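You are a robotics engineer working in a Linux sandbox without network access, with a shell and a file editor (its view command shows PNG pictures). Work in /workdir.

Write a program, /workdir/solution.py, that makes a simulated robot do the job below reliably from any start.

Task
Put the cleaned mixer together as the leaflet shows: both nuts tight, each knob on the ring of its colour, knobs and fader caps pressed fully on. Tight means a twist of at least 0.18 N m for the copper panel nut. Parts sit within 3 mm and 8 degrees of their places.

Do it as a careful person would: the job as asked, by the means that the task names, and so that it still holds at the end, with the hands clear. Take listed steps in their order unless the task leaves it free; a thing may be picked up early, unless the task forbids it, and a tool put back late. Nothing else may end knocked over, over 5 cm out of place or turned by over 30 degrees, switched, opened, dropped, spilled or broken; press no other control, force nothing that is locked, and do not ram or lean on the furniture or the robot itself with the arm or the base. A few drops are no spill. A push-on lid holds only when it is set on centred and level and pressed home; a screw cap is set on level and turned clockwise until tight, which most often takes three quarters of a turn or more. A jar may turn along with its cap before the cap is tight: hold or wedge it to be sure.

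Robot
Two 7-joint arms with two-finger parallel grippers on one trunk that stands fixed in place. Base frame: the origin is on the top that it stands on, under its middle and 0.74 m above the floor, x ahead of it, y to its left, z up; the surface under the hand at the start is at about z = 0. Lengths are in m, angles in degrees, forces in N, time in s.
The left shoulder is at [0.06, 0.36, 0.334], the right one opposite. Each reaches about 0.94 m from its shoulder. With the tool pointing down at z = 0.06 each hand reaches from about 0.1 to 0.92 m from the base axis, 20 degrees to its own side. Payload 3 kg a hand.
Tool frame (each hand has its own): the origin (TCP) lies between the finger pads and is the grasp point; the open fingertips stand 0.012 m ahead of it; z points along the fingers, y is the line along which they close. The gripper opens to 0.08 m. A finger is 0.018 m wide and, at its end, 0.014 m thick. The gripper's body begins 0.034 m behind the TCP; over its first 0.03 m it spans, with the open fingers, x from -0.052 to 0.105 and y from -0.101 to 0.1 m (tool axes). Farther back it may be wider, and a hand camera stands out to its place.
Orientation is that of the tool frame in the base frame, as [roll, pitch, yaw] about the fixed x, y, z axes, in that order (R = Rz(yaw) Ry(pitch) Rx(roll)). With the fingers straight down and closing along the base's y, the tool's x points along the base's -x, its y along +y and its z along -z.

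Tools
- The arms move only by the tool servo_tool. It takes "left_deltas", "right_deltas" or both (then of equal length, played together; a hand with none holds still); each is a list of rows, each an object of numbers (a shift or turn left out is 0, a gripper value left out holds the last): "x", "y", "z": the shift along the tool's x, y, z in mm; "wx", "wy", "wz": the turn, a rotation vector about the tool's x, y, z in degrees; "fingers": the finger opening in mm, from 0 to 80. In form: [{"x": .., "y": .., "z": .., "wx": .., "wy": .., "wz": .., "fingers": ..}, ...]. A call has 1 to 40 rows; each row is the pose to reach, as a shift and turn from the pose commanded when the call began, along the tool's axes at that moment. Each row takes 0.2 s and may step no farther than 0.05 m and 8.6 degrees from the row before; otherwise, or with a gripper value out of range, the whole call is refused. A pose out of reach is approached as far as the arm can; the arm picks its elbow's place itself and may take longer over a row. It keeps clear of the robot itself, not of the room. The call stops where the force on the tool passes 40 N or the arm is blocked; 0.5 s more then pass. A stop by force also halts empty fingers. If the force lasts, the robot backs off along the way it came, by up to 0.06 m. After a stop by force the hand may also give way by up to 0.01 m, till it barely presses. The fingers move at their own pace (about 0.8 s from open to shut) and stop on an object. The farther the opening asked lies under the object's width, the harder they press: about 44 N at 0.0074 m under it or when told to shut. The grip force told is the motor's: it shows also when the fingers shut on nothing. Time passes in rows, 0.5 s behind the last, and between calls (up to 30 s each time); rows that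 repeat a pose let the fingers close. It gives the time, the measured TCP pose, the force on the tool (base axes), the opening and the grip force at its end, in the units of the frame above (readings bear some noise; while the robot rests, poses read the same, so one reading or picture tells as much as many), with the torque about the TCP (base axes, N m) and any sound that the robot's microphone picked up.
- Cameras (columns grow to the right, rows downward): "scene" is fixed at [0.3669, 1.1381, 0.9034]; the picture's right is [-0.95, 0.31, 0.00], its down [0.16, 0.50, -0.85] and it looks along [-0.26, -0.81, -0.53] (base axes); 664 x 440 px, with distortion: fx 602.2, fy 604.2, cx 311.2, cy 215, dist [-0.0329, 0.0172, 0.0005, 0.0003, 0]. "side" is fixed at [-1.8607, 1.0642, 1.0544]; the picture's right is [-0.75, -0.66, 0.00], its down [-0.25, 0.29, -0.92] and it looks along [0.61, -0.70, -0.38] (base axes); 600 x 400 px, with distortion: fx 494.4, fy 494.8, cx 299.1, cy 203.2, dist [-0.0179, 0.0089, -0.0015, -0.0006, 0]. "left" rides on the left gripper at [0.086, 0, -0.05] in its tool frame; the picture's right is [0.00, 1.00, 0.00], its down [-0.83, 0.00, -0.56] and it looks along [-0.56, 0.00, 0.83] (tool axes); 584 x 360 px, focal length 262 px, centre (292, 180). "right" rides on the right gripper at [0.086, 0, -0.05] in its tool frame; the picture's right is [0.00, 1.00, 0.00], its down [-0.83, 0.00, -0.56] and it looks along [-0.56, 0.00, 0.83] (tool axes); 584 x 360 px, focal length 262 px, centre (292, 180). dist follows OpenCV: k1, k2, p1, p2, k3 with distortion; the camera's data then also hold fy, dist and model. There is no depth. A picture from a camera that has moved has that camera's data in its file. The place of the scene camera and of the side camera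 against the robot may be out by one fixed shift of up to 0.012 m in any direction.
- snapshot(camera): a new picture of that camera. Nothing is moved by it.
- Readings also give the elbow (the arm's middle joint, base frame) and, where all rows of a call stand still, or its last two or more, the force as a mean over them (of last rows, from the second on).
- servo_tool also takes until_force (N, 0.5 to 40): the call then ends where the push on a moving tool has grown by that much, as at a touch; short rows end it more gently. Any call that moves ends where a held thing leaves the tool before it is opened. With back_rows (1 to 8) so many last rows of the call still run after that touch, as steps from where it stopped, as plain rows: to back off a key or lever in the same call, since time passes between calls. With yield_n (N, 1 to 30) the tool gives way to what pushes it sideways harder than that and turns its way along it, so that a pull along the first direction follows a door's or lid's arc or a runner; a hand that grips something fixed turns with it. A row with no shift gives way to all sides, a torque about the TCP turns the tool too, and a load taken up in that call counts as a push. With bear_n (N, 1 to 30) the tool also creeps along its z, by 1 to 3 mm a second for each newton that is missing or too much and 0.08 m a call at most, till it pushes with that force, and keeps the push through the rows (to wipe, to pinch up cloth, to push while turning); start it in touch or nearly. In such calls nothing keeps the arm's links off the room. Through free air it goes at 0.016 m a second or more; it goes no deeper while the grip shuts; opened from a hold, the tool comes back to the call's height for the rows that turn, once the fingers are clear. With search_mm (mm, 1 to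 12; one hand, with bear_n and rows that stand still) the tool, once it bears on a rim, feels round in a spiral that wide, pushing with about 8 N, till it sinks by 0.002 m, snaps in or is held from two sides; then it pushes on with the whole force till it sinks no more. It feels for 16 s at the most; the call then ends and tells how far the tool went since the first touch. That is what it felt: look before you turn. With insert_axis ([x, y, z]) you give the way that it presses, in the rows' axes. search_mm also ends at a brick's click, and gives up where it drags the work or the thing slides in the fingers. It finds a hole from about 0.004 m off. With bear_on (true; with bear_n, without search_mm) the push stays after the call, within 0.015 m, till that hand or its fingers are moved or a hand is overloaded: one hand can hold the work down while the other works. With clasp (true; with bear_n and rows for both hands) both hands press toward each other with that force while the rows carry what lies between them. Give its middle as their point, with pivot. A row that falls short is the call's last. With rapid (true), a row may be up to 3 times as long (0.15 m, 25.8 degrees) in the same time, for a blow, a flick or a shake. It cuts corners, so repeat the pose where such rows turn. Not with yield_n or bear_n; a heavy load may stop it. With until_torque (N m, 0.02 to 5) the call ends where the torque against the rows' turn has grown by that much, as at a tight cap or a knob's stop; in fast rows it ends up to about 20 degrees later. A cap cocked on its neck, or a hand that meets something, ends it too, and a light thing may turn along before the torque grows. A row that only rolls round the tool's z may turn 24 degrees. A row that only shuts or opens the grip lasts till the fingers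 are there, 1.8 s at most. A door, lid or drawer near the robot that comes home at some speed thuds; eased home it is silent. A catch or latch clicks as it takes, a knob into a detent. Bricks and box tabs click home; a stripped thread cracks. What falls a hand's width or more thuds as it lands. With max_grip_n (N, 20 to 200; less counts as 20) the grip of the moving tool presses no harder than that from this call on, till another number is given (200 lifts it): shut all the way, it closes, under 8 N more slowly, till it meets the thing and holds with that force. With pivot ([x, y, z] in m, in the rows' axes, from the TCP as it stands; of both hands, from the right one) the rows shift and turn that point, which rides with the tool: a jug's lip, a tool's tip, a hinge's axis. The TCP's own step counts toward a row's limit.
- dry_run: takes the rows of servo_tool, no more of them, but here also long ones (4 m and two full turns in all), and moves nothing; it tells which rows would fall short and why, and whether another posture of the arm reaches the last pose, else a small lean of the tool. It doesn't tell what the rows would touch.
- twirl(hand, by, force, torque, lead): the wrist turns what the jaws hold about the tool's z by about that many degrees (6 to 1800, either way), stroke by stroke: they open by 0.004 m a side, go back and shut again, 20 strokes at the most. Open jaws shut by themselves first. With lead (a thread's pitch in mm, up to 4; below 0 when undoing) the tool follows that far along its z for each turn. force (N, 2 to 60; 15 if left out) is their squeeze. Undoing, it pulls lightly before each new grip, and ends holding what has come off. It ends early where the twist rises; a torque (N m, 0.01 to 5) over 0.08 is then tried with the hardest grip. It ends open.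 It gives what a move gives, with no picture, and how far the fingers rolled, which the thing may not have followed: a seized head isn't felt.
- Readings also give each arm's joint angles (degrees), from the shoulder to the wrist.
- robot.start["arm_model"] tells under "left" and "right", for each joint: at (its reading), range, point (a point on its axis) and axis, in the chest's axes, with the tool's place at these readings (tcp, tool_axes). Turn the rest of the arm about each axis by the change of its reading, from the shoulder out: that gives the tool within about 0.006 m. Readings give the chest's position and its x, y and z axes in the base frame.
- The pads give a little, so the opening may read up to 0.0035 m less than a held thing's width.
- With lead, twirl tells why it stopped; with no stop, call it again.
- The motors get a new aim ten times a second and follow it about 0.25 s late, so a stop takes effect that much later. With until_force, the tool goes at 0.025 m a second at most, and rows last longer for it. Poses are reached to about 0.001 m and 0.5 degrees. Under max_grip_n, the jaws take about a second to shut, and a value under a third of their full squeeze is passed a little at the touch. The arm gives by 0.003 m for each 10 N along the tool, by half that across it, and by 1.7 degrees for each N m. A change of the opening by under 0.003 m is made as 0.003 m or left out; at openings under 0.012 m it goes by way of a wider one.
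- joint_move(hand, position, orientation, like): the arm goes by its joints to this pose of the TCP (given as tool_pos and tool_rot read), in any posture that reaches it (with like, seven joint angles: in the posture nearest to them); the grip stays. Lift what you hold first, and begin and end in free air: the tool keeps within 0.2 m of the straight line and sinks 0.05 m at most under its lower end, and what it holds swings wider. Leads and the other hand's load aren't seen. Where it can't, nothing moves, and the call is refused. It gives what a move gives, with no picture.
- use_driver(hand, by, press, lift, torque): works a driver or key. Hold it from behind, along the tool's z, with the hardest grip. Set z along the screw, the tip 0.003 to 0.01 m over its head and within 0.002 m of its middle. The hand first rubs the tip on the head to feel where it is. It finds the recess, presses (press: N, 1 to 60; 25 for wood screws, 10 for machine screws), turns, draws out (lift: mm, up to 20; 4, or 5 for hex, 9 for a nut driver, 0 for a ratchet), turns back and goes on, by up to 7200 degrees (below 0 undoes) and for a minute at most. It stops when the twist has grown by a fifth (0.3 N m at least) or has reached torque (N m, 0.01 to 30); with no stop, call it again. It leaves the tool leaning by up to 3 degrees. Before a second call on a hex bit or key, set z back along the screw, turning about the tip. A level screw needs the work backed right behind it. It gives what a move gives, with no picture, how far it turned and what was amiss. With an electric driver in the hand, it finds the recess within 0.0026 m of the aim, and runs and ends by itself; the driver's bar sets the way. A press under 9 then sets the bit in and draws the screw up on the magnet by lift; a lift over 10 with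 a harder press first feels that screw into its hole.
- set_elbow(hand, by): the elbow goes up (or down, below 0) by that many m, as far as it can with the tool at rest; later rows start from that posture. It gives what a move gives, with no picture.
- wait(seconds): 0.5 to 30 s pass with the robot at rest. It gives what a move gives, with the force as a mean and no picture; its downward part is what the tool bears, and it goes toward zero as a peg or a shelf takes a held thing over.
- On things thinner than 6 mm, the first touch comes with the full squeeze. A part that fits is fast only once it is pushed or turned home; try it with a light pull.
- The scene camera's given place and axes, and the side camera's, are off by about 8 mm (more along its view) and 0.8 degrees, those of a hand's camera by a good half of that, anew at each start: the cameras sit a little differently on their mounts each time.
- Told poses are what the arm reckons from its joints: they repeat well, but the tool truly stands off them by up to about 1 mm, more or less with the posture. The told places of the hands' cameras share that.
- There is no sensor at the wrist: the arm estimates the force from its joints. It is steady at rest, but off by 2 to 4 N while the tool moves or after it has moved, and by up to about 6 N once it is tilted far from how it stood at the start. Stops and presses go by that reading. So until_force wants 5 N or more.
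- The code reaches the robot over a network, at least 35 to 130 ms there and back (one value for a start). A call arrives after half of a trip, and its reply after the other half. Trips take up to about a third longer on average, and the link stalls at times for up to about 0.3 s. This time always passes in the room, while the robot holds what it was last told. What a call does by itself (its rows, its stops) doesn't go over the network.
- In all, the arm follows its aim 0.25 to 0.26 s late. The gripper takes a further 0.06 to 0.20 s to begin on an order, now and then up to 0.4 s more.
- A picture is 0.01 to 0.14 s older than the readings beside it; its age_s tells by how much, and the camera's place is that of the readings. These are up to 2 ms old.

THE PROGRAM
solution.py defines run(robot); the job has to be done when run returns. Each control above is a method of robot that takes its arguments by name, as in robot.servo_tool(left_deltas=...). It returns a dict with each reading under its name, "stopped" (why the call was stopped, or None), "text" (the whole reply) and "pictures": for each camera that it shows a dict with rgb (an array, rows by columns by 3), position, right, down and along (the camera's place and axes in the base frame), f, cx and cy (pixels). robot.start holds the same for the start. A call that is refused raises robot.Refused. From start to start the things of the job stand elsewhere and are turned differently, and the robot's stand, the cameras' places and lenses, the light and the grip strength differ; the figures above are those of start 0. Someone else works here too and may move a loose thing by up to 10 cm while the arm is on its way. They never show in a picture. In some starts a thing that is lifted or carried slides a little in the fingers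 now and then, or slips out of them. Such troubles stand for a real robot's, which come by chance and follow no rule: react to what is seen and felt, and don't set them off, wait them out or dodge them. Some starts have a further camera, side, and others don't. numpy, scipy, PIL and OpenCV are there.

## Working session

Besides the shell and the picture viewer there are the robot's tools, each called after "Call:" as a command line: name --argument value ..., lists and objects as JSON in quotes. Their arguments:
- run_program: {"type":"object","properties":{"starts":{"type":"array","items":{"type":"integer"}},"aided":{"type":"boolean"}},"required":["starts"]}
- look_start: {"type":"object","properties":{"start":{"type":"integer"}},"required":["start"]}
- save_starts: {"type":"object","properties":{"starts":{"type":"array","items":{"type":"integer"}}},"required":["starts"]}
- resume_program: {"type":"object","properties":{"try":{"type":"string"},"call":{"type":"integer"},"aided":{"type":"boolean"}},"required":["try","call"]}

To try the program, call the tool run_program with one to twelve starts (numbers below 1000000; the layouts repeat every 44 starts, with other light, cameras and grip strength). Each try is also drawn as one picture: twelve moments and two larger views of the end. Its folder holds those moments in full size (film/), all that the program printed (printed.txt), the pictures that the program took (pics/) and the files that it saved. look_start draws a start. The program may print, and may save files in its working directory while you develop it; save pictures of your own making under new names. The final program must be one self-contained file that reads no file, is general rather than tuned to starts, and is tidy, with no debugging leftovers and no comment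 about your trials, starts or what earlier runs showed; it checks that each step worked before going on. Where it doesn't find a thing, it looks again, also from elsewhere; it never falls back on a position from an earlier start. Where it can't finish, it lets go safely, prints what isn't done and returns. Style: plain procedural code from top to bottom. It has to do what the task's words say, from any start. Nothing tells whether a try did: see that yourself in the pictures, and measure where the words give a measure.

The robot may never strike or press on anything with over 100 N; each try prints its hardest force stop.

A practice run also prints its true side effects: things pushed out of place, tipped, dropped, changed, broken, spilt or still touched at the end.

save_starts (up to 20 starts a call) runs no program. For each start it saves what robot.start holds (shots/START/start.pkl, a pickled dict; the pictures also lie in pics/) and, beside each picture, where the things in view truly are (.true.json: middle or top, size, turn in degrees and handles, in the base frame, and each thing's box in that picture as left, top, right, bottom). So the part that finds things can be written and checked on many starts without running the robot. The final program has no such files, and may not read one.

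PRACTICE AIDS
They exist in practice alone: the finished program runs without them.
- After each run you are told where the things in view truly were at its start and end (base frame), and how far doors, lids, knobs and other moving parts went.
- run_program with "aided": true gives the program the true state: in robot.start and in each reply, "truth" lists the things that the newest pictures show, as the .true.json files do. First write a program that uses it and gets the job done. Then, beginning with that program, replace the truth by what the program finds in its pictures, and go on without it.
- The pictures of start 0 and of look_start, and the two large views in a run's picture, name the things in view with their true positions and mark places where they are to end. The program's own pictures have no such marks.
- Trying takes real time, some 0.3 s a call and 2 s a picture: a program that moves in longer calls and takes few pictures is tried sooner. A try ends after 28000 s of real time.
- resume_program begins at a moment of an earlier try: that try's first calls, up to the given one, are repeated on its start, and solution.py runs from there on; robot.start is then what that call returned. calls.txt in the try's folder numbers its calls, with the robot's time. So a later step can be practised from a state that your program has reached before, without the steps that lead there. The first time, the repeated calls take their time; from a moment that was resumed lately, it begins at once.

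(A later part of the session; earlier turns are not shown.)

View /workdir/runs/002_start1/pics/000_scene.png

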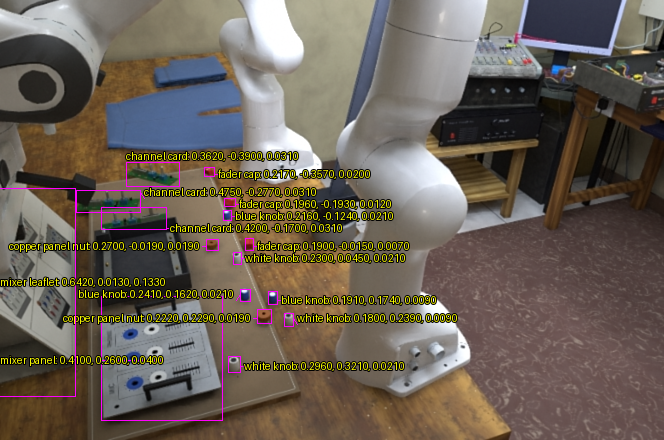

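View /workdir/runs/002_start1/pics/000_right.png

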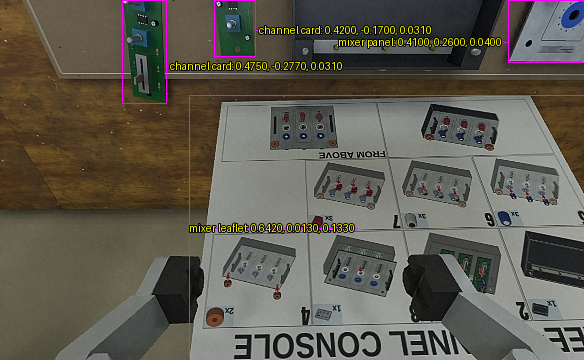

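View /workdir/runs/002_start1/pics/000_left.png

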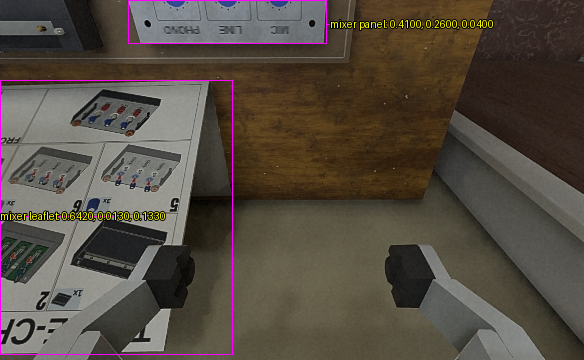

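```bash
cd /workdir; cat > summ.py <<'E'
import json,pickle,glob,sys
for s in range(20):
    t=json.load(open(f'shots/{s}/pics/000_scene.true.json'))['things']
    d=pickle.load(open(f'shots/{s}/start.pkl','rb'))
    print(s,list(d['pictures']),d['left_tool_pos'],d['right_tool_pos'],d['chest position'], [ (round(p['f'],1)) for p in d['pictures'].values()], d['pictures']['scene']['position'])
    for n in ['channel card','mixer panel','mixer leaflet','copper panel nut','blue knob','white knob','fader cap']:
        print('   ',n,[(x['centre'],x['yaw'],x['tilt']) for x in t if x['name']==n])
    o=[x for x in t if x['name'] not in ['channel card','mixer panel','mixer leaflet','copper panel nut','blue knob','white knob','fader cap']]
    if o: print('   OTHER',o)
E
python3 summ.py
```

```text
0 ['scene', 'right', 'left', 'side'] [0.6306, 0.0742, 0.2934] [0.5901, -0.3401, 0.3066] [-0.0, -0.0, 0.334] [602.2, 261.6, 261.6, 494.4] [0.3669 1.1381 0.9034]
    channel card [([0.371, -0.255, 0.031], 10.0, 0), ([0.478, -0.341, 0.031], -8.0, 0), ([0.316, -0.436, 0.031], -68.0, 0)]
    mixer panel [([0.41, 0.21, 0.04], -90.0, 0)]
    mixer leaflet [([0.636, -0.026, 0.133], -90.0, 0)]
    copper panel nut [([0.247, 0.242, 0.019], 68.0, 0), ([0.25, -0.089, 0.019], 50.0, 0)]
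    blue knob [([0.171, -0.195, 0.009], -130.0, 0), ([0.236, -0.219, 0.021], 120.0, 0), ([0.173, 0.114, 0.009], 98.0, 0)]
    white knob [([0.199, -0.088, 0.009], 128.0, 0), ([0.183, -0.265, 0.009], -79.0, 0), ([0.182, -0.309, 0.009], -127.0, 0)]
    fader cap [([0.292, -0.28, 0.02], 32.0, 0), ([0.239, -0.321, 0.02], 111.0, 0), ([0.231, 0.0, 0.02], 61.0, 0)]
1 ['scene', 'right', 'left', 'side'] [0.5426, 0.3275, 0.3042] [0.5239, -0.1027, 0.3084] [-0.0001, 0.0001, 0.3341] [534.0, 261.6, 261.6, 355.3] [0.3847 0.9258 0.6761]
    channel card [([0.42, -0.17, 0.031], -90.0, 0), ([0.475, -0.277, 0.031], 78.0, 0), ([0.362, -0.39, 0.031], 46.0, 0)]
    mixer panel [([0.41, 0.26, 0.04], -90.0, 0)]
    mixer leaflet [([0.642, 0.013, 0.133], -89.0, 0)]
    copper panel nut [([0.27, -0.019, 0.019], 57.0, 0), ([0.222, 0.229, 0.019], 175.0, 0)]
    blue knob [([0.216, -0.124, 0.021], 58.0, 0), ([0.191, 0.174, 0.009], -24.0, 0), ([0.241, 0.162, 0.021], 87.0, 0)]
    white knob [([0.18, 0.239, 0.009], 35.0, 0), ([0.296, 0.321, 0.021], 36.0, 0), ([0.23, 0.045, 0.021], 0.0, 0)]
    fader cap [([0.196, -0.193, 0.012], -48.0, 33), ([0.19, -0.015, 0.007], 12.0, 90), ([0.217, -0.357, 0.02], 28.0, 0)]
2 ['scene', 'right', 'left', 'side'] [0.5341, 0.1686, 0.2801] [0.4991, -0.2643, 0.2993] [0.0, -0.0001, 0.334] [505.2, 261.6, 261.6, 322.7] [0.4221 0.8028 0.6024]
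    channel card [([0.42, -0.17, 0.031], -90.0, 0), ([0.352, -0.249, 0.031], 89.0, 0), ([0.402, -0.408, 0.03], -175.0, 9)]
    mixer panel [([0.41, 0.26, 0.04], -90.0, 0)]
    mixer leaflet [([0.642, -0.051, 0.133], -88.0, 0)]
    copper panel nut [([0.289, 0.346, 0.019], -126.0, 0), ([0.168, 0.165, 0.007], -6.0, 0)]
    blue knob [([0.293, -0.391, 0.021], 22.0, 0), ([0.219, 0.231, 0.021], -47.0, 0), ([0.176, 0.075, 0.009], -163.0, 0)]
    white knob [([0.298, 0.178, 0.021], -14.0, 0), ([0.244, -0.206, 0.021], -147.0, 0), ([0.197, 0.019, 0.009], -85.0, 0)]
    fader cap [([0.252, -0.341, 0.02], -111.0, 0), ([0.182, -0.33, 0.007], 103.0, 90), ([0.193, -0.116, 0.011], 82.0, 90)]
3 ['scene', 'right', 'left', 'side'] [0.6304, 0.1304, 0.274] [0.5175, -0.2757, 0.311] [-0.0, -0.0002, 0.3339] [602.2, 261.6, 261.6, 336.1] [0.5257 1.3411 1.3895]
    channel card [([0.42, -0.17, 0.031], -90.0, 0), ([0.398, -0.258, 0.031], 85.0, 0), ([0.364, -0.375, 0.031], 81.0, 0)]
    mixer panel [([0.41, 0.26, 0.04], -90.0, 0)]
    mixer leaflet [([0.635, -0.034, 0.133], -89.0, 0)]
    copper panel nut [([0.242, -0.01, 0.019], 162.0, 0), ([0.181, 0.219, 0.007], 116.0, 0)]
    blue knob [([0.276, -0.154, 0.021], 179.0, 0), ([0.259, -0.071, 0.021], -74.0, 0), ([0.174, -0.109, 0.009], -97.0, 0)]
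    white knob [([0.24, 0.063, 0.021], -166.0, 0), ([0.221, 0.303, 0.021], 118.0, 0), ([0.178, -0.047, 0.009], -150.0, 0)]
    fader cap [([0.212, -0.276, 0.02], -29.0, 0), ([0.269, -0.302, 0.02], -166.0, 0), ([0.195, -0.174, 0.007], 103.0, 90)]
4 ['scene', 'right', 'left', 'side'] [0.581, 0.2465, 0.2804] [0.49, -0.2208, 0.2837] [0.0002, -0.0001, 0.3341] [602.2, 261.6, 261.6, 430.4] [0.2532 1.5286 1.3374]
    channel card [([0.44, -0.173, 0.031], -84.0, 0), ([0.413, -0.257, 0.031], -85.0, 0), ([0.47, -0.328, 0.031], 93.0, 0)]
    mixer panel [([0.41, 0.26, 0.04], -90.0, 0)]
    mixer leaflet [([0.646, -0.058, 0.133], -89.0, 0)]
    copper panel nut [([0.284, 0.301, 0.019], 58.0, 0), ([0.288, 0.149, 0.019], -2.0, 0)]
    blue knob [([0.224, -0.237, 0.021], 175.0, 0), ([0.195, 0.082, 0.009], -10.0, 0), ([0.212, 0.011, 0.021], -18.0, 0)]
    white knob [([0.306, 0.088, 0.021], -54.0, 0), ([0.191, -0.029, 0.009], 139.0, 0), ([0.26, 0.045, 0.021], 63.0, 0)]
    fader cap [([0.182, -0.168, 0.008], -96.0, 0), ([0.178, -0.075, 0.008], -44.0, 0), ([0.226, -0.277, 0.02], 58.0, 0)]
5 ['scene', 'right', 'left', 'side'] [0.6649, 0.186, 0.2619] [0.5769, -0.3573, 0.2948] [0.0, -0.0, 0.334] [280.5, 261.6, 261.6, 524.3] [-0.0889 -0.001   0.8713]
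    channel card [([0.382, -0.165, 0.031], -83.0, 0), ([0.381, -0.252, 0.031], 85.0, 0), ([0.478, -0.39, 0.031], 157.0, 0)]
    mixer panel [([0.41, 0.26, 0.04], -90.0, 0)]
    mixer leaflet [([0.644, 0.09, 0.133], -91.0, 0)]
    copper panel nut [([0.168, 0.106, 0.007], 146.0, 0), ([0.293, 0.286, 0.019], -169.0, 0)]
    blue knob [([0.221, 0.107, 0.021], -168.0, 0), ([0.189, -0.267, 0.009], -22.0, 0), ([0.244, -0.154, 0.021], 103.0, 0)]
    white knob [([0.239, -0.073, 0.021], 111.0, 0), ([0.212, 0.179, 0.021], 40.0, 0), ([0.24, -0.269, 0.021], 130.0, 0)]
    fader cap [([0.183, 0.014, 0.008], 1.0, 0), ([0.255, -0.116, 0.02], 131.0, 0), ([0.303, -0.112, 0.02], -62.0, 0)]
6 ['scene', 'right', 'left', 'side'] [0.593, 0.2239, 0.3297] [0.6249, -0.3109, 0.3088] [-0.0, -0.0001, 0.3339] [596.4, 261.6, 261.6, 417.3] [0.3256 1.3585 0.4831]
    channel card [([0.415, -0.188, 0.031], -69.0, 0), ([0.339, -0.386, 0.031], 81.0, 0), ([0.509, -0.335, 0.031], -163.0, 0)]
    mixer panel [([0.41, 0.26, 0.04], -90.0, 0)]
    mixer leaflet [([0.645, -0.002, 0.133], -88.0, 0)]
    copper panel nut [([0.223, 0.085, 0.019], -72.0, 0), ([0.216, 0.343, 0.019], -168.0, 0)]
    blue knob [([0.279, -0.222, 0.021], 133.0, 0), ([0.186, 0.099, 0.009], 5.0, 0), ([0.26, 0.111, 0.021], 92.0, 0)]
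    white knob [([0.236, 0.211, 0.021], 111.0, 0), ([0.292, 0.183, 0.021], -172.0, 0), ([0.172, -0.205, 0.009], 95.0, 0)]
    fader cap [([0.305, -0.311, 0.02], 85.0, 0), ([0.219, -0.177, 0.02], 150.0, 0), ([0.233, -0.05, 0.02], -166.0, 0)]
7 ['scene', 'right', 'left', 'side'] [0.5482, 0.068, 0.3096] [0.4054, -0.3998, 0.3171] [-0.0001, 0.0, 0.334] [602.2, 261.6, 261.6, 492.0] [0.4064 1.048  0.8776]
    channel card [([0.42, -0.27, 0.031], -90.0, 0), ([0.501, -0.468, 0.031], -160.0, 0), ([0.364, -0.493, 0.031], 52.0, 0)]
    mixer panel [([0.41, 0.16, 0.04], -90.0, 0)]
    mixer leaflet [([0.641, -0.1, 0.133], -90.0, 0)]
    copper panel nut [([0.193, 0.042, 0.007], 107.0, 0), ([0.195, 0.147, 0.007], -79.0, 0)]
    blue knob [([0.24, -0.363, 0.021], -158.0, 0), ([0.234, -0.212, 0.021], 150.0, 0), ([0.266, 0.081, 0.021], 120.0, 0)]
    white knob [([0.166, -0.083, 0.009], -40.0, 0), ([0.191, -0.106, 0.009], 17.0, 0), ([0.173, -0.212, 0.009], 130.0, 0)]
    fader cap [([0.271, -0.45, 0.02], -180.0, 0), ([0.221, -0.461, 0.02], -77.0, 0), ([0.265, -0.124, 0.02], -16.0, 0)]
8 ['scene', 'right', 'left', 'side'] [0.6066, 0.3241, 0.3494] [0.6457, -0.205, 0.3637] [-0.0001, -0.0001, 0.3339] [313.3, 261.6, 261.6, 369.7] [-0.0885  0.0043  0.8717]
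    channel card [([0.458, -0.155, 0.031], 97.0, 0), ([0.426, -0.234, 0.031], 76.0, 0), ([0.423, -0.392, 0.031], -83.0, 0)]
    mixer panel [([0.41, 0.26, 0.04], -90.0, 0)]
    mixer leaflet [([0.647, 0.03, 0.133], -89.0, 0)]
    copper panel nut [([0.167, 0.245, 0.007], 63.0, 0), ([0.234, 0.071, 0.019], -24.0, 0)]
    blue knob [([0.17, -0.026, 0.009], -19.0, 180), ([0.261, -0.231, 0.021], -104.0, 0), ([0.288, 0.253, 0.021], 27.0, 0)]
    white knob [([0.303, 0.347, 0.021], -107.0, 0), ([0.187, 0.031, 0.009], -107.0, 0), ([0.24, -0.339, 0.021], 142.0, 0)]
    fader cap [([0.193, -0.261, 0.008], 27.0, 0), ([0.246, -0.154, 0.02], 165.0, 0), ([0.293, -0.174, 0.02], -61.0, 0)]
9 ['scene', 'right', 'left', 'side'] [0.5097, 0.2899, 0.3054] [0.6126, -0.2502, 0.3118] [-0.0, 0.0, 0.3339] [383.5, 261.6, 261.6, 524.3] [0.0656 1.0299 0.5554]
    channel card [([0.42, -0.17, 0.031], -90.0, 0), ([0.42, -0.245, 0.031], 90.0, 0), ([0.442, -0.41, 0.03], 4.0, 9)]
    mixer panel [([0.41, 0.26, 0.04], -90.0, 0)]
    mixer leaflet [([0.64, 0.002, 0.133], -92.0, 0)]
    copper panel nut [([0.245, -0.124, 0.019], -12.0, 0), ([0.268, 0.085, 0.019], -97.0, 0)]
    blue knob [([0.278, 0.012, 0.021], 88.0, 0), ([0.261, -0.308, 0.021], 38.0, 0), ([0.275, 0.326, 0.021], 146.0, 0)]
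    white knob [([0.264, 0.179, 0.021], 98.0, 0), ([0.244, 0.138, 0.021], -166.0, 0), ([0.192, 0.068, 0.009], -177.0, 0)]
    fader cap [([0.244, -0.018, 0.02], -65.0, 0), ([0.179, -0.265, 0.008], -111.0, 0), ([0.26, -0.379, 0.02], -60.0, 0)]
10 ['scene', 'right', 'left', 'side'] [0.5844, 0.0727, 0.3501] [0.5803, -0.3168, 0.3484] [-0.0001, 0.0001, 0.334] [602.2, 261.6, 261.6, 402.7] [0.5105 1.1416 0.5059]
    channel card [([0.42, -0.27, 0.031], -90.0, 0), ([0.42, -0.345, 0.031], 90.0, 0), ([0.356, -0.493, 0.031], 142.0, 0)]
    mixer panel [([0.41, 0.16, 0.04], -90.0, 0)]
    mixer leaflet [([0.649, -0.069, 0.133], -90.0, 0)]
    copper panel nut [([0.172, 0.031, 0.007], -173.0, 0), ([0.169, 0.101, 0.007], 165.0, 0)]
    blue knob [([0.168, -0.037, 0.009], -120.0, 0), ([0.284, -0.332, 0.021], 176.0, 0), ([0.212, 0.235, 0.021], -164.0, 0)]
    white knob [([0.299, 0.08, 0.021], -164.0, 0), ([0.282, -0.105, 0.021], -178.0, 0), ([0.215, -0.262, 0.021], 41.0, 0)]
    fader cap [([0.263, -0.466, 0.02], 58.0, 0), ([0.201, -0.092, 0.014], 52.0, 43), ([0.232, -0.374, 0.02], -144.0, 0)]
11 ['scene', 'right', 'left', 'side'] [0.6321, -0.0249, 0.293] [0.4056, -0.3798, 0.3426] [-0.0001, 0.0001, 0.334] [555.1, 261.6, 261.6, 332.2] [0.093  1.3941 0.5682]
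    channel card [([0.382, -0.203, 0.031], 123.0, 0), ([0.488, -0.305, 0.031], -1.0, 0), ([0.373, -0.363, 0.031], -76.0, 0)]
    mixer panel [([0.41, 0.26, 0.04], -90.0, 0)]
    mixer leaflet [([0.644, 0.043, 0.133], -88.0, 0)]
    copper panel nut [([0.28, 0.127, 0.019], 39.0, 0), ([0.18, -0.024, 0.007], -2.0, 0)]
    blue knob [([0.211, -0.304, 0.021], -132.0, 0), ([0.295, -0.292, 0.021], -155.0, 0), ([0.199, -0.191, 0.009], -105.0, 0)]
    white knob [([0.301, 0.333, 0.021], 141.0, 0), ([0.244, 0.278, 0.021], -98.0, 0), ([0.247, -0.09, 0.021], -90.0, 0)]
    fader cap [([0.239, -0.206, 0.02], -135.0, 0), ([0.263, 0.083, 0.02], -119.0, 0), ([0.197, -0.265, 0.008], 35.0, 0)]
12 ['scene', 'right', 'left', 'side'] [0.5626, 0.2884, 0.322] [0.4883, -0.248, 0.3213] [0.0001, 0.0, 0.3341] [602.2, 261.6, 261.6, 344.2] [0.4486 1.2225 0.8783]
    channel card [([0.42, -0.17, 0.031], -90.0, 0), ([0.42, -0.245, 0.031], 90.0, 0), ([0.47, -0.391, 0.031], 146.0, 0)]
    mixer panel [([0.41, 0.26, 0.04], -90.0, 0)]
    mixer leaflet [([0.639, -0.028, 0.133], -92.0, 0)]
    copper panel nut [([0.215, 0.32, 0.019], -75.0, 0), ([0.224, 0.259, 0.019], -117.0, 0)]
    blue knob [([0.17, -0.113, 0.009], 55.0, 0), ([0.241, 0.102, 0.021], 43.0, 0), ([0.238, -0.054, 0.021], -47.0, 0)]
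    white knob [([0.195, 0.071, 0.009], -36.0, 0), ([0.172, -0.013, 0.009], 0.0, 180), ([0.242, -0.204, 0.021], -113.0, 0)]
    fader cap [([0.256, 0.013, 0.02], 41.0, 0), ([0.224, -0.112, 0.02], -13.0, 0), ([0.182, -0.233, 0.008], -90.0, 0)]
13 ['scene', 'right', 'left', 'side'] [0.5404, 0.147, 0.2724] [0.5702, -0.3191, 0.2731] [-0.0, 0.0001, 0.3339] [602.2, 261.6, 261.6, 330.5] [0.2668 1.3121 0.5394]
    channel card [([0.42, -0.17, 0.031], -90.0, 0), ([0.514, -0.317, 0.031], -114.0, 0), ([0.324, -0.401, 0.031], -168.0, 0)]
    mixer panel [([0.41, 0.26, 0.04], -90.0, 0)]
    mixer leaflet [([0.65, -0.012, 0.133], -90.0, 0)]
    copper panel nut [([0.273, 0.077, 0.019], -124.0, 0), ([0.165, 0.016, 0.007], -86.0, 0)]
    blue knob [([0.244, -0.08, 0.021], 57.0, 0), ([0.223, -0.234, 0.021], 118.0, 0), ([0.24, 0.02, 0.021], -124.0, 0)]
    white knob [([0.17, -0.11, 0.009], -118.0, 0), ([0.177, 0.176, 0.009], -22.0, 0), ([0.188, 0.125, 0.009], -110.0, 0)]
    fader cap [([0.197, -0.196, 0.007], 86.0, 90), ([0.221, -0.035, 0.02], 97.0, 0), ([0.241, -0.131, 0.02], -15.0, 0)]
14 ['scene', 'right', 'left', 'side'] [0.5753, 0.2495, 0.3474] [0.619, -0.1643, 0.2812] [0.0001, 0.0, 0.334] [555.6, 261.6, 261.6, 347.6] [0.162  1.4058 0.5455]
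    channel card [([0.42, -0.17, 0.031], -90.0, 0), ([0.37, -0.236, 0.031], -88.0, 0), ([0.394, -0.37, 0.031], 39.0, 0)]
    mixer panel [([0.41, 0.26, 0.04], -90.0, 0)]
    mixer leaflet [([0.639, -0.028, 0.133], -91.0, 0)]
    copper panel nut [([0.215, 0.281, 0.019], -55.0, 0), ([0.189, 0.141, 0.007], -166.0, 0)]
    blue knob [([0.169, -0.265, 0.009], 37.0, 180), ([0.239, 0.168, 0.021], 13.0, 0), ([0.251, 0.115, 0.021], -19.0, 0)]
    white knob [([0.298, 0.163, 0.021], -23.0, 0), ([0.186, -0.01, 0.009], 26.0, 0), ([0.185, -0.06, 0.009], -35.0, 0)]
    fader cap [([0.253, -0.359, 0.02], 126.0, 0), ([0.18, -0.208, 0.008], -42.0, 0), ([0.249, -0.147, 0.02], 163.0, 0)]
15 ['scene', 'right', 'left', 'side'] [0.609, 0.0366, 0.3594] [0.4869, -0.4628, 0.2732] [0.0, 0.0001, 0.3338] [602.2, 261.6, 261.6, 400.3] [0.3784 1.2002 0.5191]
    channel card [([0.42, -0.27, 0.031], -90.0, 0), ([0.465, -0.496, 0.031], 71.0, 0), ([0.513, -0.404, 0.031], -99.0, 0)]
    mixer panel [([0.41, 0.16, 0.04], -90.0, 0)]
    mixer leaflet [([0.646, -0.088, 0.133], -90.0, 0)]
    copper panel nut [([0.19, 0.183, 0.012], 106.0, 90), ([0.185, -0.121, 0.007], -99.0, 0)]
    blue knob [([0.289, -0.427, 0.021], 37.0, 0), ([0.196, 0.131, 0.009], 35.0, 0), ([0.201, -0.181, 0.009], 177.0, 0)]
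    white knob [([0.169, -0.161, 0.009], -155.0, 0), ([0.294, 0.169, 0.021], 132.0, 0), ([0.271, 0.064, 0.021], 87.0, 0)]
    fader cap [([0.193, -0.275, 0.008], 165.0, 0), ([0.227, -0.266, 0.02], -35.0, 0), ([0.242, -0.352, 0.02], 145.0, 0)]
16 ['scene', 'right', 'left', 'side'] [0.6268, 0.1573, 0.2924] [0.509, -0.3212, 0.3187] [-0.0, 0.0, 0.3341] [396.5, 261.6, 261.6, 524.3] [0.034  1.0769 0.4164]
    channel card [([0.42, -0.17, 0.031], -90.0, 0), ([0.42, -0.245, 0.031], 90.0, 0), ([0.435, -0.339, 0.031], 88.0, 0)]
    mixer panel [([0.41, 0.26, 0.04], -90.0, 0)]
    mixer leaflet [([0.643, 0.076, 0.133], -91.0, 0)]
    copper panel nut [([0.228, 0.183, 0.019], -47.0, 0), ([0.219, 0.318, 0.019], 140.0, 0)]
    blue knob [([0.286, -0.307, 0.021], 51.0, 0), ([0.299, -0.196, 0.021], -157.0, 0), ([0.166, 0.137, 0.009], 65.0, 0)]
    white knob [([0.237, 0.114, 0.021], -149.0, 0), ([0.201, -0.075, 0.009], 64.0, 0), ([0.235, -0.045, 0.021], 123.0, 0)]
    fader cap [([0.235, -0.37, 0.02], -44.0, 0), ([0.216, -0.248, 0.02], -90.0, 0), ([0.188, -0.194, 0.007], 26.0, 90)]
17 ['scene', 'right', 'left', 'side'] [0.5547, 0.3612, 0.3555] [0.5029, -0.1416, 0.3264] [-0.0001, -0.0, 0.3338] [366.4, 261.6, 261.6, 489.2] [-0.0881 -0.0079  0.8722]
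    channel card [([0.42, -0.17, 0.031], -90.0, 0), ([0.42, -0.245, 0.031], 90.0, 0), ([0.37, -0.366, 0.031], -126.0, 0)]
    mixer panel [([0.41, 0.26, 0.04], -90.0, 0)]
    mixer leaflet [([0.645, 0.014, 0.133], -90.0, 0)]
    copper panel nut [([0.256, 0.32, 0.019], -33.0, 0), ([0.2, 0.111, 0.011], -56.0, 51)]
    blue knob [([0.228, 0.068, 0.021], -9.0, 0), ([0.196, -0.251, 0.008], 91.0, 88), ([0.298, 0.323, 0.021], -14.0, 0)]
    white knob [([0.237, -0.034, 0.021], 33.0, 0), ([0.193, 0.225, 0.008], 95.0, 88), ([0.173, -0.191, 0.009], -146.0, 0)]
    fader cap [([0.261, -0.369, 0.02], -8.0, 0), ([0.214, -0.169, 0.02], -130.0, 0), ([0.174, -0.075, 0.008], -86.0, 0)]
18 ['scene', 'right', 'left', 'side'] [0.6164, 0.1497, 0.274] [0.4809, -0.3327, 0.2924] [0.0001, 0.0001, 0.3342] [602.2, 261.6, 261.6, 345.8] [0.2921 1.6605 0.9234]
    channel card [([0.37, -0.22, 0.031], -90.0, 0), ([0.303, -0.341, 0.031], 94.0, 0), ([0.34, -0.421, 0.031], 79.0, 0)]
    mixer panel [([0.36, 0.21, 0.04], -90.0, 0)]
    mixer leaflet [([0.588, -0.07, 0.133], -91.0, 0)]
    copper panel nut [([0.194, 0.012, 0.019], -112.0, 0), ([0.162, 0.064, 0.019], -144.0, 0)]
    blue knob [([0.234, -0.214, 0.021], -88.0, 0), ([0.169, -0.167, 0.021], 128.0, 0), ([0.137, 0.154, 0.009], -153.0, 0)]
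    white knob [([0.131, -0.017, 0.009], -180.0, 0), ([0.212, 0.098, 0.021], -162.0, 0), ([0.163, -0.085, 0.021], 54.0, 0)]
    fader cap [([0.192, -0.339, 0.02], 69.0, 0), ([0.195, -0.281, 0.02], 79.0, 0), ([0.211, -0.054, 0.02], -40.0, 0)]
19 ['scene', 'right', 'left', 'side'] [0.5567, 0.2859, 0.318] [0.5864, -0.1471, 0.3607] [-0.0001, 0.0, 0.334] [602.2, 261.6, 261.6, 343.7] [0.3544 1.3557 0.5259]
    channel card [([0.42, -0.17, 0.031], -90.0, 0), ([0.413, -0.258, 0.031], 100.0, 0), ([0.494, -0.338, 0.031], 84.0, 0)]
    mixer panel [([0.41, 0.26, 0.04], -90.0, 0)]
    mixer leaflet [([0.642, 0.017, 0.133], -92.0, 0)]
    copper panel nut [([0.185, 0.075, 0.007], 3.0, 0), ([0.213, 0.299, 0.019], 30.0, 0)]
    blue knob [([0.184, 0.224, 0.009], -84.0, 0), ([0.247, 0.133, 0.021], -142.0, 0), ([0.255, -0.184, 0.021], -165.0, 0)]
    white knob [([0.211, -0.094, 0.021], -59.0, 0), ([0.301, 0.143, 0.021], -134.0, 0), ([0.185, 0.132, 0.008], 88.0, 88)]
    fader cap [([0.221, -0.138, 0.02], -101.0, 0), ([0.187, -0.295, 0.011], 97.0, 90), ([0.232, 0.032, 0.02], -11.0, 0)]
```

```bash
cd /workdir; mkdir -p dev; cat > dev/base.py <<'E'
import numpy as np, cv2, time, pickle
from scipy.spatial.transform import Rotation as Rot
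CMD = {}
LAST = {}
DOWN = np.diag([-1.0, 1.0, -1.0])
CAM_P = np.array([0.086, 0, -0.05])
CAM_R = np.array([[0, 1, 0], [-0.8264, 0, -0.5631], [-0.5631, 0, 0.8264]]).T
def rz(a): return Rot.from_euler('z', a, degrees=True).as_matrix()
def ry(a): return Rot.from_euler('y', a, degrees=True).as_matrix()
def rx(a): return Rot.from_euler('x', a, degrees=True).as_matrix()
def pose(r, h):
    return np.array(r[h + '_tool_pos'], float), Rot.from_euler('xyz', r[h + '_tool_rot'], degrees=True).as_matrix()
def init(robot):
    LAST.update(robot.start)
    for h in ('left', 'right'):
        CMD[h] = pose(robot.start, h)
def go(robot, h, p, R=None, fingers=None, step=0.04, hold=1, **kw):
    while True:
        p0, R0 = CMD[h]
        if R is None: R = R0
        d = R0.T @ (np.array(p) - p0) * 1000
        w = Rot.from_matrix(R0.T @ R).as_rotvec(degrees=True)
        n = int(max(1, np.ceil(np.linalg.norm(d) / (step * 1000)), np.ceil(np.linalg.norm(w) / 8)))
        m = min(n, 40 - hold)
        rows = []
        for i in list(range(1, m + 1)) + [m] * hold:
            s = i / n
            row = dict(zip(('x', 'y', 'z', 'wx', 'wy', 'wz'), map(float, np.r_[d * s, w * s])))
            if fingers is not None: row['fingers'] = fingers
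            rows.append(row)
        r = robot.servo_tool(**{h + '_deltas': rows}, **kw)
        LAST.update(r)
        s = m / n
        CMD[h] = (p0 + R0 @ d * s / 1000, R0 @ Rot.from_rotvec(w * s, degrees=True).as_matrix())
        if r['stopped']:
            print('stopped', r['stopped'])
            CMD[h] = pose(r, h)
            return r
        if m == n: return r
def cam_pose(target, dist, yaw, tilt):
    """tool pose whose camera looks at target; tilt = tool pitch (0: fingers down, 34: camera straight down)"""
    R = rz(yaw) @ ry(tilt) @ DOWN
    along = R @ CAM_R[:, 2]
    return np.array(target) - along * dist - R @ CAM_P, R
E
cat > dev/p1.py <<'E'
def run(robot):
    init(robot)
    r = go(robot, 'right', [0.35, -0.45, 0.3], DOWN)
    print(r['text']); print(r.keys()); print(r.get('pictures', {}).keys())
    for y in (0.10, -0.026, -0.15):
        for z in (0.19, 0.10):
            x = 0.54 + z * 0.5
            p, R = cam_pose([x, y, z], 0.19, 0, -25)
            r = go(robot, 'left', p, R)
            print(p, r['left_tool_pos'], r['left_tool_rot'])
            r = robot.snapshot(camera='left')
    print(r['text']); print(r.keys())
    for t, d, yaw, tilt in [([0.41, -0.05, 0.03], 0.25, 0, 34), ([0.41, -0.05, 0.03], 0.2, 0, 0), ([0.41, -0.05, 0.03], 0.2, -90, 0), ([0.41, -0.05, 0.03], 0.2, 90, 0), ([0.41, 0.21, 0.03], 0.2, 0, 34), ([0.41, 0.21, 0.03], 0.2, 0, 0), ([0.41, 0.21, 0.03], 0.2, 90, 0)]:
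        p, R = cam_pose(t, d, yaw, tilt)
        r = go(robot, 'left', p, R)
        print(p, r['left_tool_pos'], r['left_tool_rot'], r['left_joint angles'])
        r = robot.snapshot(camera='left')
    go(robot, 'left', [0.4, 0.3, 0.3], DOWN)
    for t, d, yaw, tilt in [([0.371, -0.255, 0.03], 0.14, 0, 34), ([0.371, -0.255, 0.03], 0.16, 10, 0), ([0.371, -0.255, 0.03], 0.16, 100, 0), ([0.371, -0.255, 0.03], 0.16, -80, 0), ([0.25, -0.25, 0.02], 0.15, 90, 34), ([0.22, -0.09, 0.02], 0.15, 90, 0)]:
        p, R = cam_pose(t, d, yaw, tilt)
        go(robot, 'right', [p[0], p[1], 0.2], CMD['right'][1])
        go(robot, 'right', [p[0], p[1], 0.2], rz(0) @ DOWN)
        go(robot, 'right', [p[0], p[1], 0.2], R)
        r = go(robot, 'right', p, R)
        print(p, r['right_tool_pos'], r['right_tool_rot'], r['right_joint angles'])
        r = robot.snapshot(camera='right')
E
cat dev/base.py dev/p1.py > solution.py
```

```text
(no output)
```

Call:
run_program --starts '[0]' --aided true

```text
start 0: the program ran to its end; ended at 89 s after 58 calls; force stops 0; side effects: none; picture: runs/003_start0/film.png
truly, at the start (base frame, m): channel card middle [0.371, -0.255, 0.031], turned 10.0 degrees; channel card middle [0.478, -0.341, 0.031], turned -8.0 degrees; channel card middle [0.316, -0.436, 0.031], turned -68.0 degrees; mixer panel middle [0.41, 0.21, 0.04], turned -90.0 degrees; copper panel nut middle [0.247, 0.242, 0.019], turned 68.0 degrees; copper panel nut middle [0.25, -0.089, 0.019], turned 50.0 degrees; blue knob middle [0.171, -0.195, 0.009], turned -130.0 degrees; white knob middle [0.199, -0.088, 0.009], turned 128.0 degrees; fader cap middle [0.292, -0.28, 0.02], turned 32.0 degrees; blue knob middle [0.236, -0.219, 0.021], turned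 120.0 degrees; white knob middle [0.183, -0.265, 0.009], turned -79.0 degrees; fader cap middle [0.239, -0.321, 0.02], turned 111.0 degrees; blue knob middle [0.173, 0.114, 0.009], turned 98.0 degrees; white knob middle [0.182, -0.309, 0.009], turned -127.0 degrees; fader cap middle [0.231, 0.0, 0.02], turned 61.0 degrees; mixer leaflet middle [0.636, -0.026, 0.133], turned -90.0 degrees
truly, at the end (base frame, m): channel card middle [0.371, -0.255, 0.031], turned 10.0 degrees; channel card middle [0.478, -0.341, 0.031], turned -8.0 degrees; channel card middle [0.316, -0.436, 0.031], turned -68.0 degrees; mixer panel middle [0.41, 0.21, 0.04], turned -90.0 degrees; copper panel nut middle [0.247, 0.242, 0.019], turned 68.0 degrees; copper panel nut middle [0.25, -0.089, 0.019], turned 50.0 degrees; blue knob middle [0.171, -0.195, 0.009], turned -130.0 degrees; white knob middle [0.199, -0.088, 0.009], turned 128.0 degrees; blue knob middle [0.236, -0.219, 0.021], turned 120.0 degrees; blue knob middle [0.173, 0.114, 0.009], turned 98.0 degrees; fader cap middle [0.231, 0.0, 0.02], turned 61.0 degrees; brown job board middle [0.365, -0.05, 0.012], turned -90.0 degrees; mixer case middle [0.415, -0.05, 0.037], turned -90.0 degrees; mixer leaflet middle [0.636, -0.026, 0.133], turned -90.0 degrees
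t angles', 'left_elbow', 'right_tool_pos', 'right_tool_rot', 'right_ft_force', 'right_moment', 'right_gripper_width', 'right_gripper_force', 'right_joint angles', 'right_elbow', "right joints allow a turn about the tool's z of", 'chest position', 'chest axes', 'truth', 'pictures'])
dict_keys([])
[0.57075059 0.1        0.2781191 ] [0.5707, 0.0999, 0.2782] [-179.7, 25.1, 179.9]
[0.52575059 0.1        0.1881191 ] [0.5256, 0.1002, 0.1879] [-179.8, 25.1, 179.9]
[ 0.57075059 -0.026       0.2781191 ] [0.5701, -0.0263, 0.2784] [-179.9, 25.0, 179.9]
[ 0.52575059 -0.026       0.1881191 ] [0.5253, -0.0261, 0.1878] [-179.8, 25.1, 179.9]
[ 0.57075059 -0.15        0.2781191 ] [0.57, -0.1497, 0.2782] [-179.9, 25.0, 179.9]
[ 0.52575059 -0.15        0.1881191 ] [0.5254, -0.1499, 0.1885] [-179.8, 25.1, 179.9]
taken
dict_keys(['stopped', 'text', 'taken', 'truth', 'pictures'])
[ 0.45215908 -0.05        0.19045708] [0.4522, -0.0495, 0.1902] [-179.9, -33.8, -180.0] [16.6, 30.4, 26.4, 100.5, 9.4, 77.5, 38.6]
[ 0.38338 -0.05     0.14528] [0.3831, -0.0498, 0.1455] [-179.9, 0.1, 180.0] [28.0, 13.9, 23.2, 133.0, -9.7, 34.4, 58.6]
[ 0.41    -0.02338  0.14528] [0.4102, -0.0234, 0.1453] [-180.0, 0.0, 90.0] [12.2, 15.2, 34.6, 133.3, -15.0, 35.0, -31.9]
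[ 0.41    -0.07662  0.14528] [0.41, -0.0768, 0.1457] [179.9, -0.2, -90.0] [102.1, 28.3, -51.3, 123.7, 33.4, 42.7, 118.6]
[0.45239478 0.21       0.14045717] [0.4524, 0.2102, 0.1407] [-179.9, -33.9, -180.0] [62.2, 21.0, -46.0, 127.7, 23.5, 73.7, -0.4]
[0.38338 0.21    0.14528] [0.3836, 0.2106, 0.1455] [-179.8, 0.0, 179.9] [63.7, -13.6, -43.7, 163.5, -19.9, 27.9, 38.5]
[0.41    0.18338 0.14528] [0.4101, 0.1837, 0.1453] [179.8, 0.1, -90.0] [40.9, -5.1, -14.7, 157.6, -2.7, 27.5, 118.7]
[ 0.41367762 -0.255       0.08045728] [0.4132, -0.2553, 0.0807] [180.0, -33.9, -179.9] [6.0, 16.6, 7.1, 138.3, 6.3, 58.5, 8.5]
[ 0.36696623 -0.25571126  0.112224  ] [0.3665, -0.2556, 0.1124] [179.8, -0.1, -170.1] [8.7, -8.2, 11.7, 169.7, 5.8, 18.5, 4.9]
[ 0.37171126 -0.25903377  0.112224  ] [0.3712, -0.259, 0.1126] [179.8, -0.1, -80.0] [26.7, -7.7, -9.9, 169.1, -4.5, 18.8, -78.9]
[ 0.37028874 -0.25096623  0.112224  ] [0.3697, -0.2512, 0.1126] [180.0, 0.0, 100.0] [-10.2, -8.6, 33.8, 168.7, 14.9, 19.0, 89.2]
[ 0.25       -0.20736952  0.08045726] [0.2497, -0.2072, 0.0805] [-179.9, -34.2, -90.1] [-23.6, -66.8, 104.0, 161.6, 57.8, 66.5, -77.2]
[ 0.22     -0.088465  0.09396 ] [0.2196, -0.0883, 0.0949] [179.8, 0.1, -90.2] [-13.1, -52.1, 93.8, 163.6, 81.3, 53.0, -82.4]
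```

```bash
cd /workdir; ls runs/003_start0 runs/003_start0/pics; head -c 3000 runs/003_start0/printed.txt; cat runs/003_start0/calls.txt | head -20
```

```text
runs/003_start0:
calls.txt
film
film.png
pics
printed.txt
solution.py

runs/003_start0/pics:
000_left.json
000_left.png
000_right.json
000_right.png
000_scene.json
000_scene.png
000_side.json
000_side.png
003_left.json
003_left.png
006_left.json
006_left.png
008_left.json
008_left.png
010_left.json
010_left.png
013_left.json
013_left.png
015_left.json
015_left.png
017_left.json
017_left.png
020_left.json
020_left.png
022_left.json
022_left.png
025_left.json
025_left.png
027_left.json
027_left.png
030_left.json
030_left.png
032_left.json
032_left.png
040_right.json
040_right.png
046_right.json
046_right.png
052_right.json
052_right.png
058_right.json
058_right.png
065_right.json
065_right.png
071_right.json
071_right.png
clock: 2.4
left_tool_pos: [0.6306, 0.0742, 0.2934]
left_tool_rot: [-180.0, 0.0, 180.0]
left_ft_force: [-0.7, -0.4, 1.4]
left_moment: [0.2, -0.25, -0.13]
left_gripper_width: 0.08
left_gripper_force: 0.1
left_joint angles: [21.9, 17.5, 5.2, 101.1, -1.8, 61.5, 27.7]
left_elbow: [0.2179, 0.288, 0.6111]
right_tool_pos: [0.3504, -0.4502, 0.3003]
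right_tool_rot: [-180.0, 0.0, 180.0]
right_ft_force: [-1.8, 1.7, 0.8]
right_moment: [-0.25, -0.18, -0.08]
right_gripper_width: 0.08
right_gripper_force: 0.0
right_joint angles: [-8.7, -44.5, -8.5, 162.6, -6.7, 61.9, -11.6]
right_elbow: [-0.104, -0.3469, 0.616]
right joints allow a turn about the tool's z of: [190.0, -250.0]
chest position: [-0.0, -0.0, 0.334]
chest axes: [[1.0, -0.0001, 0.0], [0.0001, 1.0, 0.0], [0.0, 0.0, 1.0]]
dict_keys(['stopped', 'text', 'clock', 'left_tool_pos', 'left_tool_rot', 'left_ft_force', 'left_moment', 'left_gripper_width', 'left_gripper_force', 'left_joint angles', 'left_elbow', 'right_tool_pos', 'right_tool_rot', 'right_ft_force', 'right_moment', 'right_gripper_width', 'right_gripper_force', 'right_joint angles', 'right_elbow', "right joints allow a turn about the tool's z of", 'chest position', 'chest axes', 'truth', 'pictures'])
dict_keys([])
[0.57075059 0.1        0.2781191 ] [0.5707, 0.0999, 0.2782] [-179.7, 25.1, 179.9]
[0.52575059 0.1        0.1881191 ] [0.5256, 0.1002, 0.1879] [-179.8, 25.1, 179.9]
[ 0.57075059 -0.026       0.2781191 ] [0.5701, -0.0263, 0.2784] [-179.9, 25.0, 179.9]
[ 0.52575059 -0.026       0.1881191 ] [0.5253, -0.0261, 0.1878] [-179.8, 25.1, 179.9]
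[ 0.57075059 -0.15        0.2781191 ] [0.57, -0.1497, 0.2782] [-179.9, 25.0, 179.9]
[ 0.52575059 -0.15        0.1881191 ] [0.5254, -0.1499, 0.1885] [-179.8, 25.1, 179.9]
taken
dict_keys(['stopped', 'text', 'taken', 'truth', 'pictures'])
[ 0.45215908 -0.05        0.19045708] [0.4522, -0.0495, 0.1902] [-179.9, -33.8, -180.0] [16.6, 30.4, 26.4, 100.5, 9.4, 77.5, 38.6]
[ 0.38338 -0.05     0.14528] [0.3831, -0.0498, 0.1455] [-179.9, 0.1, 180.0] [28.0, 13.9, 23.2, 133.0, -9.7, 34.4, 58.6]
[ 0.41    -0.02338  0.14528] [0.4102, -0.0234, 0.1453] [-180.0, 0.0, 90.0] [12.2, 15.2, 34.6, 133.3, -15.0, 35.0, -31.9]
[ 0.41    -0.07662  0.14528] [0.41, -0.0768, 0.1457] [179.9, -0.2, -90.0] [102.1, 28.3, -51.3, 123.7, 33.4, 42.7, 118.6]
[0.45239478 0.21       0.14045717] [0.4524, 0.2102, 0.1407] [-179.9, -33.9, -180.0] [62.2, 21.0, -46.0, 127.7, 23.5, 73.7, -0.4]
[0.38338 0.21    0.14528] [0.3836, 0.2106, 0.1455] [-179.8, 0.0, 179.9] [63.7, -13.6, -43.7, 163.5, -19.9, 27.9, 38.5]
[0.41    0.18338 0.14528] [0.4101, 0.1837, 0.1453] [179.8, 0.1, -90.0] [40.9, -5.1, -14.7, 157.6, -2.7, 27.5, 118.7]
[ 0.41367762 -0.255       0.08045728] [0.4132, -0.2553, 0.0807] [180.0, -33.9, -179.9] [6.0, 16.6, 7.1, 138.3, 6.3, 58.5, 8.5]
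[ 0.36696623 -0.25571126  0.112224  ] [0.3665, -0.2556, 0.1124] [179.8, -0.1, -170.1] [8.7, -8.2, 11.7, 169.7, 5.8, 18.5, 4.9]
[ 0.37171126 -0.25903377  0.112224  ] [0.3712, -0.259, 0.1126] [179.8, -0.1, -80.0] 1 2.4 s servo_tool
2 4.0 s servo_tool
3 4.2 s snapshot
4 5.6 s servo_tool
5 5.8 s snapshot
6 7.6 s servo_tool
7 7.8 s snapshot
8 9.3 s servo_tool
9 9.4 s snapshot
10 11.1 s servo_tool
11 11.3 s snapshot
12 12.8 s servo_tool
13 12.9 s snapshot
14 15.4 s servo_tool
15 15.5 s snapshot
16 17.4 s servo_tool
17 17.5 s snapshot
18 20.8 s servo_tool
19 20.9 s snapshot
20 26.4 s servo_tool
```

View /workdir/runs/003_start0/film.png

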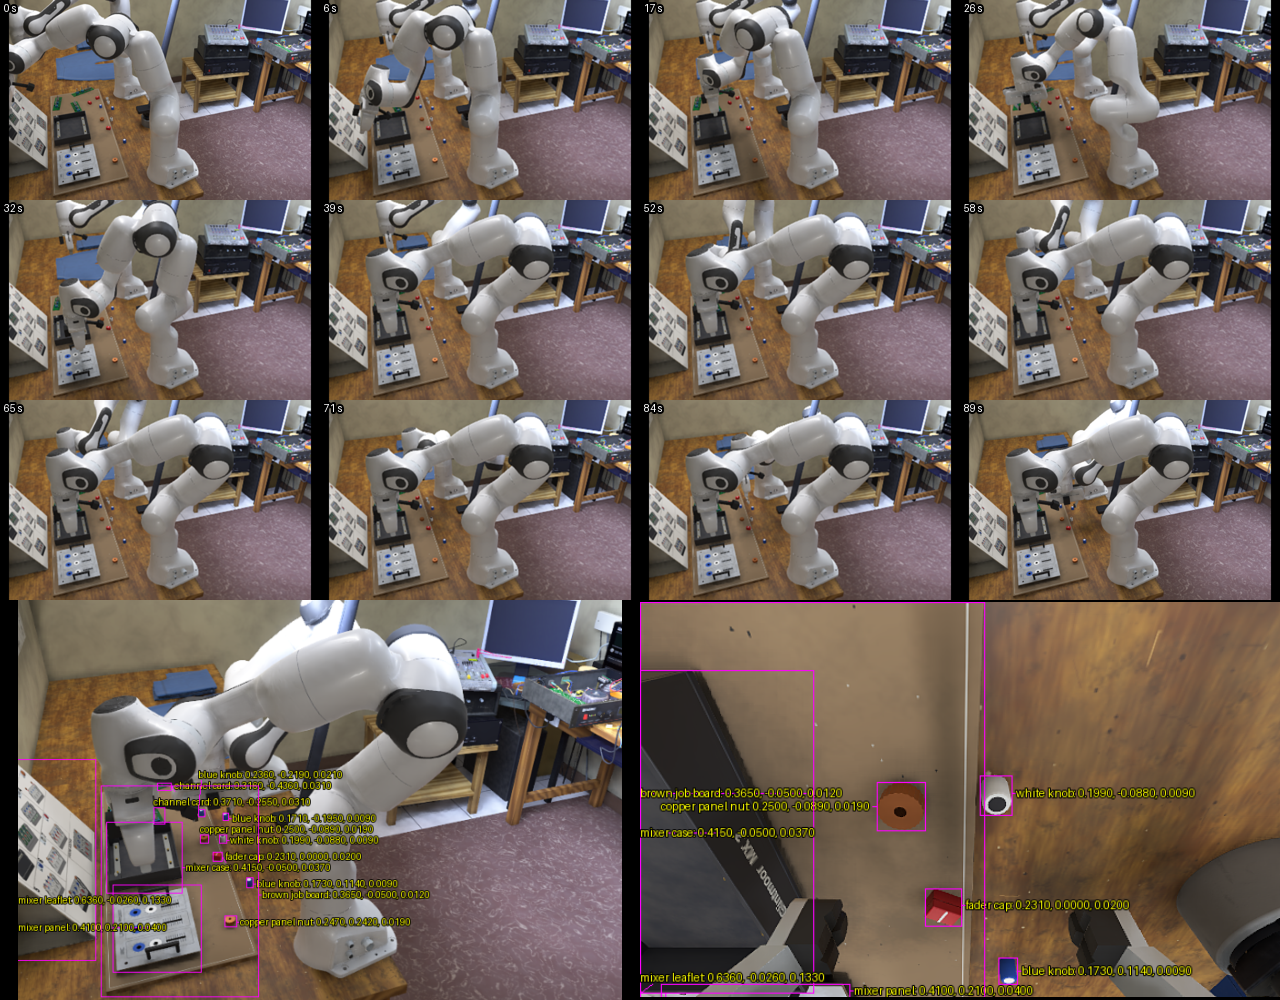

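```bash
cd /workdir; cat > dev/mont.py <<'E'
import sys,cv2,numpy as np
# usage: mont.py out cols scale rot files...
out,cols,sc,rot=sys.argv[1],int(sys.argv[2]),float(sys.argv[3]),int(sys.argv[4])
ims=[]
for f in sys.argv[5:]:
    crop=None
    if ':' in f: f,c=f.split(':'); crop=list(map(int,c.split(',')))
    im=cv2.imread(f)
    if crop: im=im[crop[1]:crop[3],crop[0]:crop[2]]
    if rot: im=im[::-1,::-1]
    im=cv2.resize(im,None,fx=sc,fy=sc,interpolation=cv2.INTER_CUBIC if sc>=1 else cv2.INTER_AREA)
    cv2.putText(im,f.split('/')[-1][:-4],(3,12),0,0.4,(0,255,255),1)
    ims.append(im)
H=max(i.shape[0] for i in ims);W=max(i.shape[1] for i in ims)
rows=(len(ims)+cols-1)//cols
M=np.zeros((rows*H,cols*W,3),np.uint8)
for k,i in enumerate(ims): M[k//cols*H:k//cols*H+i.shape[0],k%cols*W:k%cols*W+i.shape[1]]=i
cv2.imwrite(out,M)
E
P=runs/003_start0/pics; python3 dev/mont.py /tmp/a.png 2 1.5 1 $P/003_left.png $P/013_left.png $P/006_left.png $P/015_left.png;  python3 dev/mont.py /tmp/b.png 2 1.5 1 $P/017_left.png $P/020_left.png $P/022_left.png $P/025_left.png
```

```text
(no output)
```

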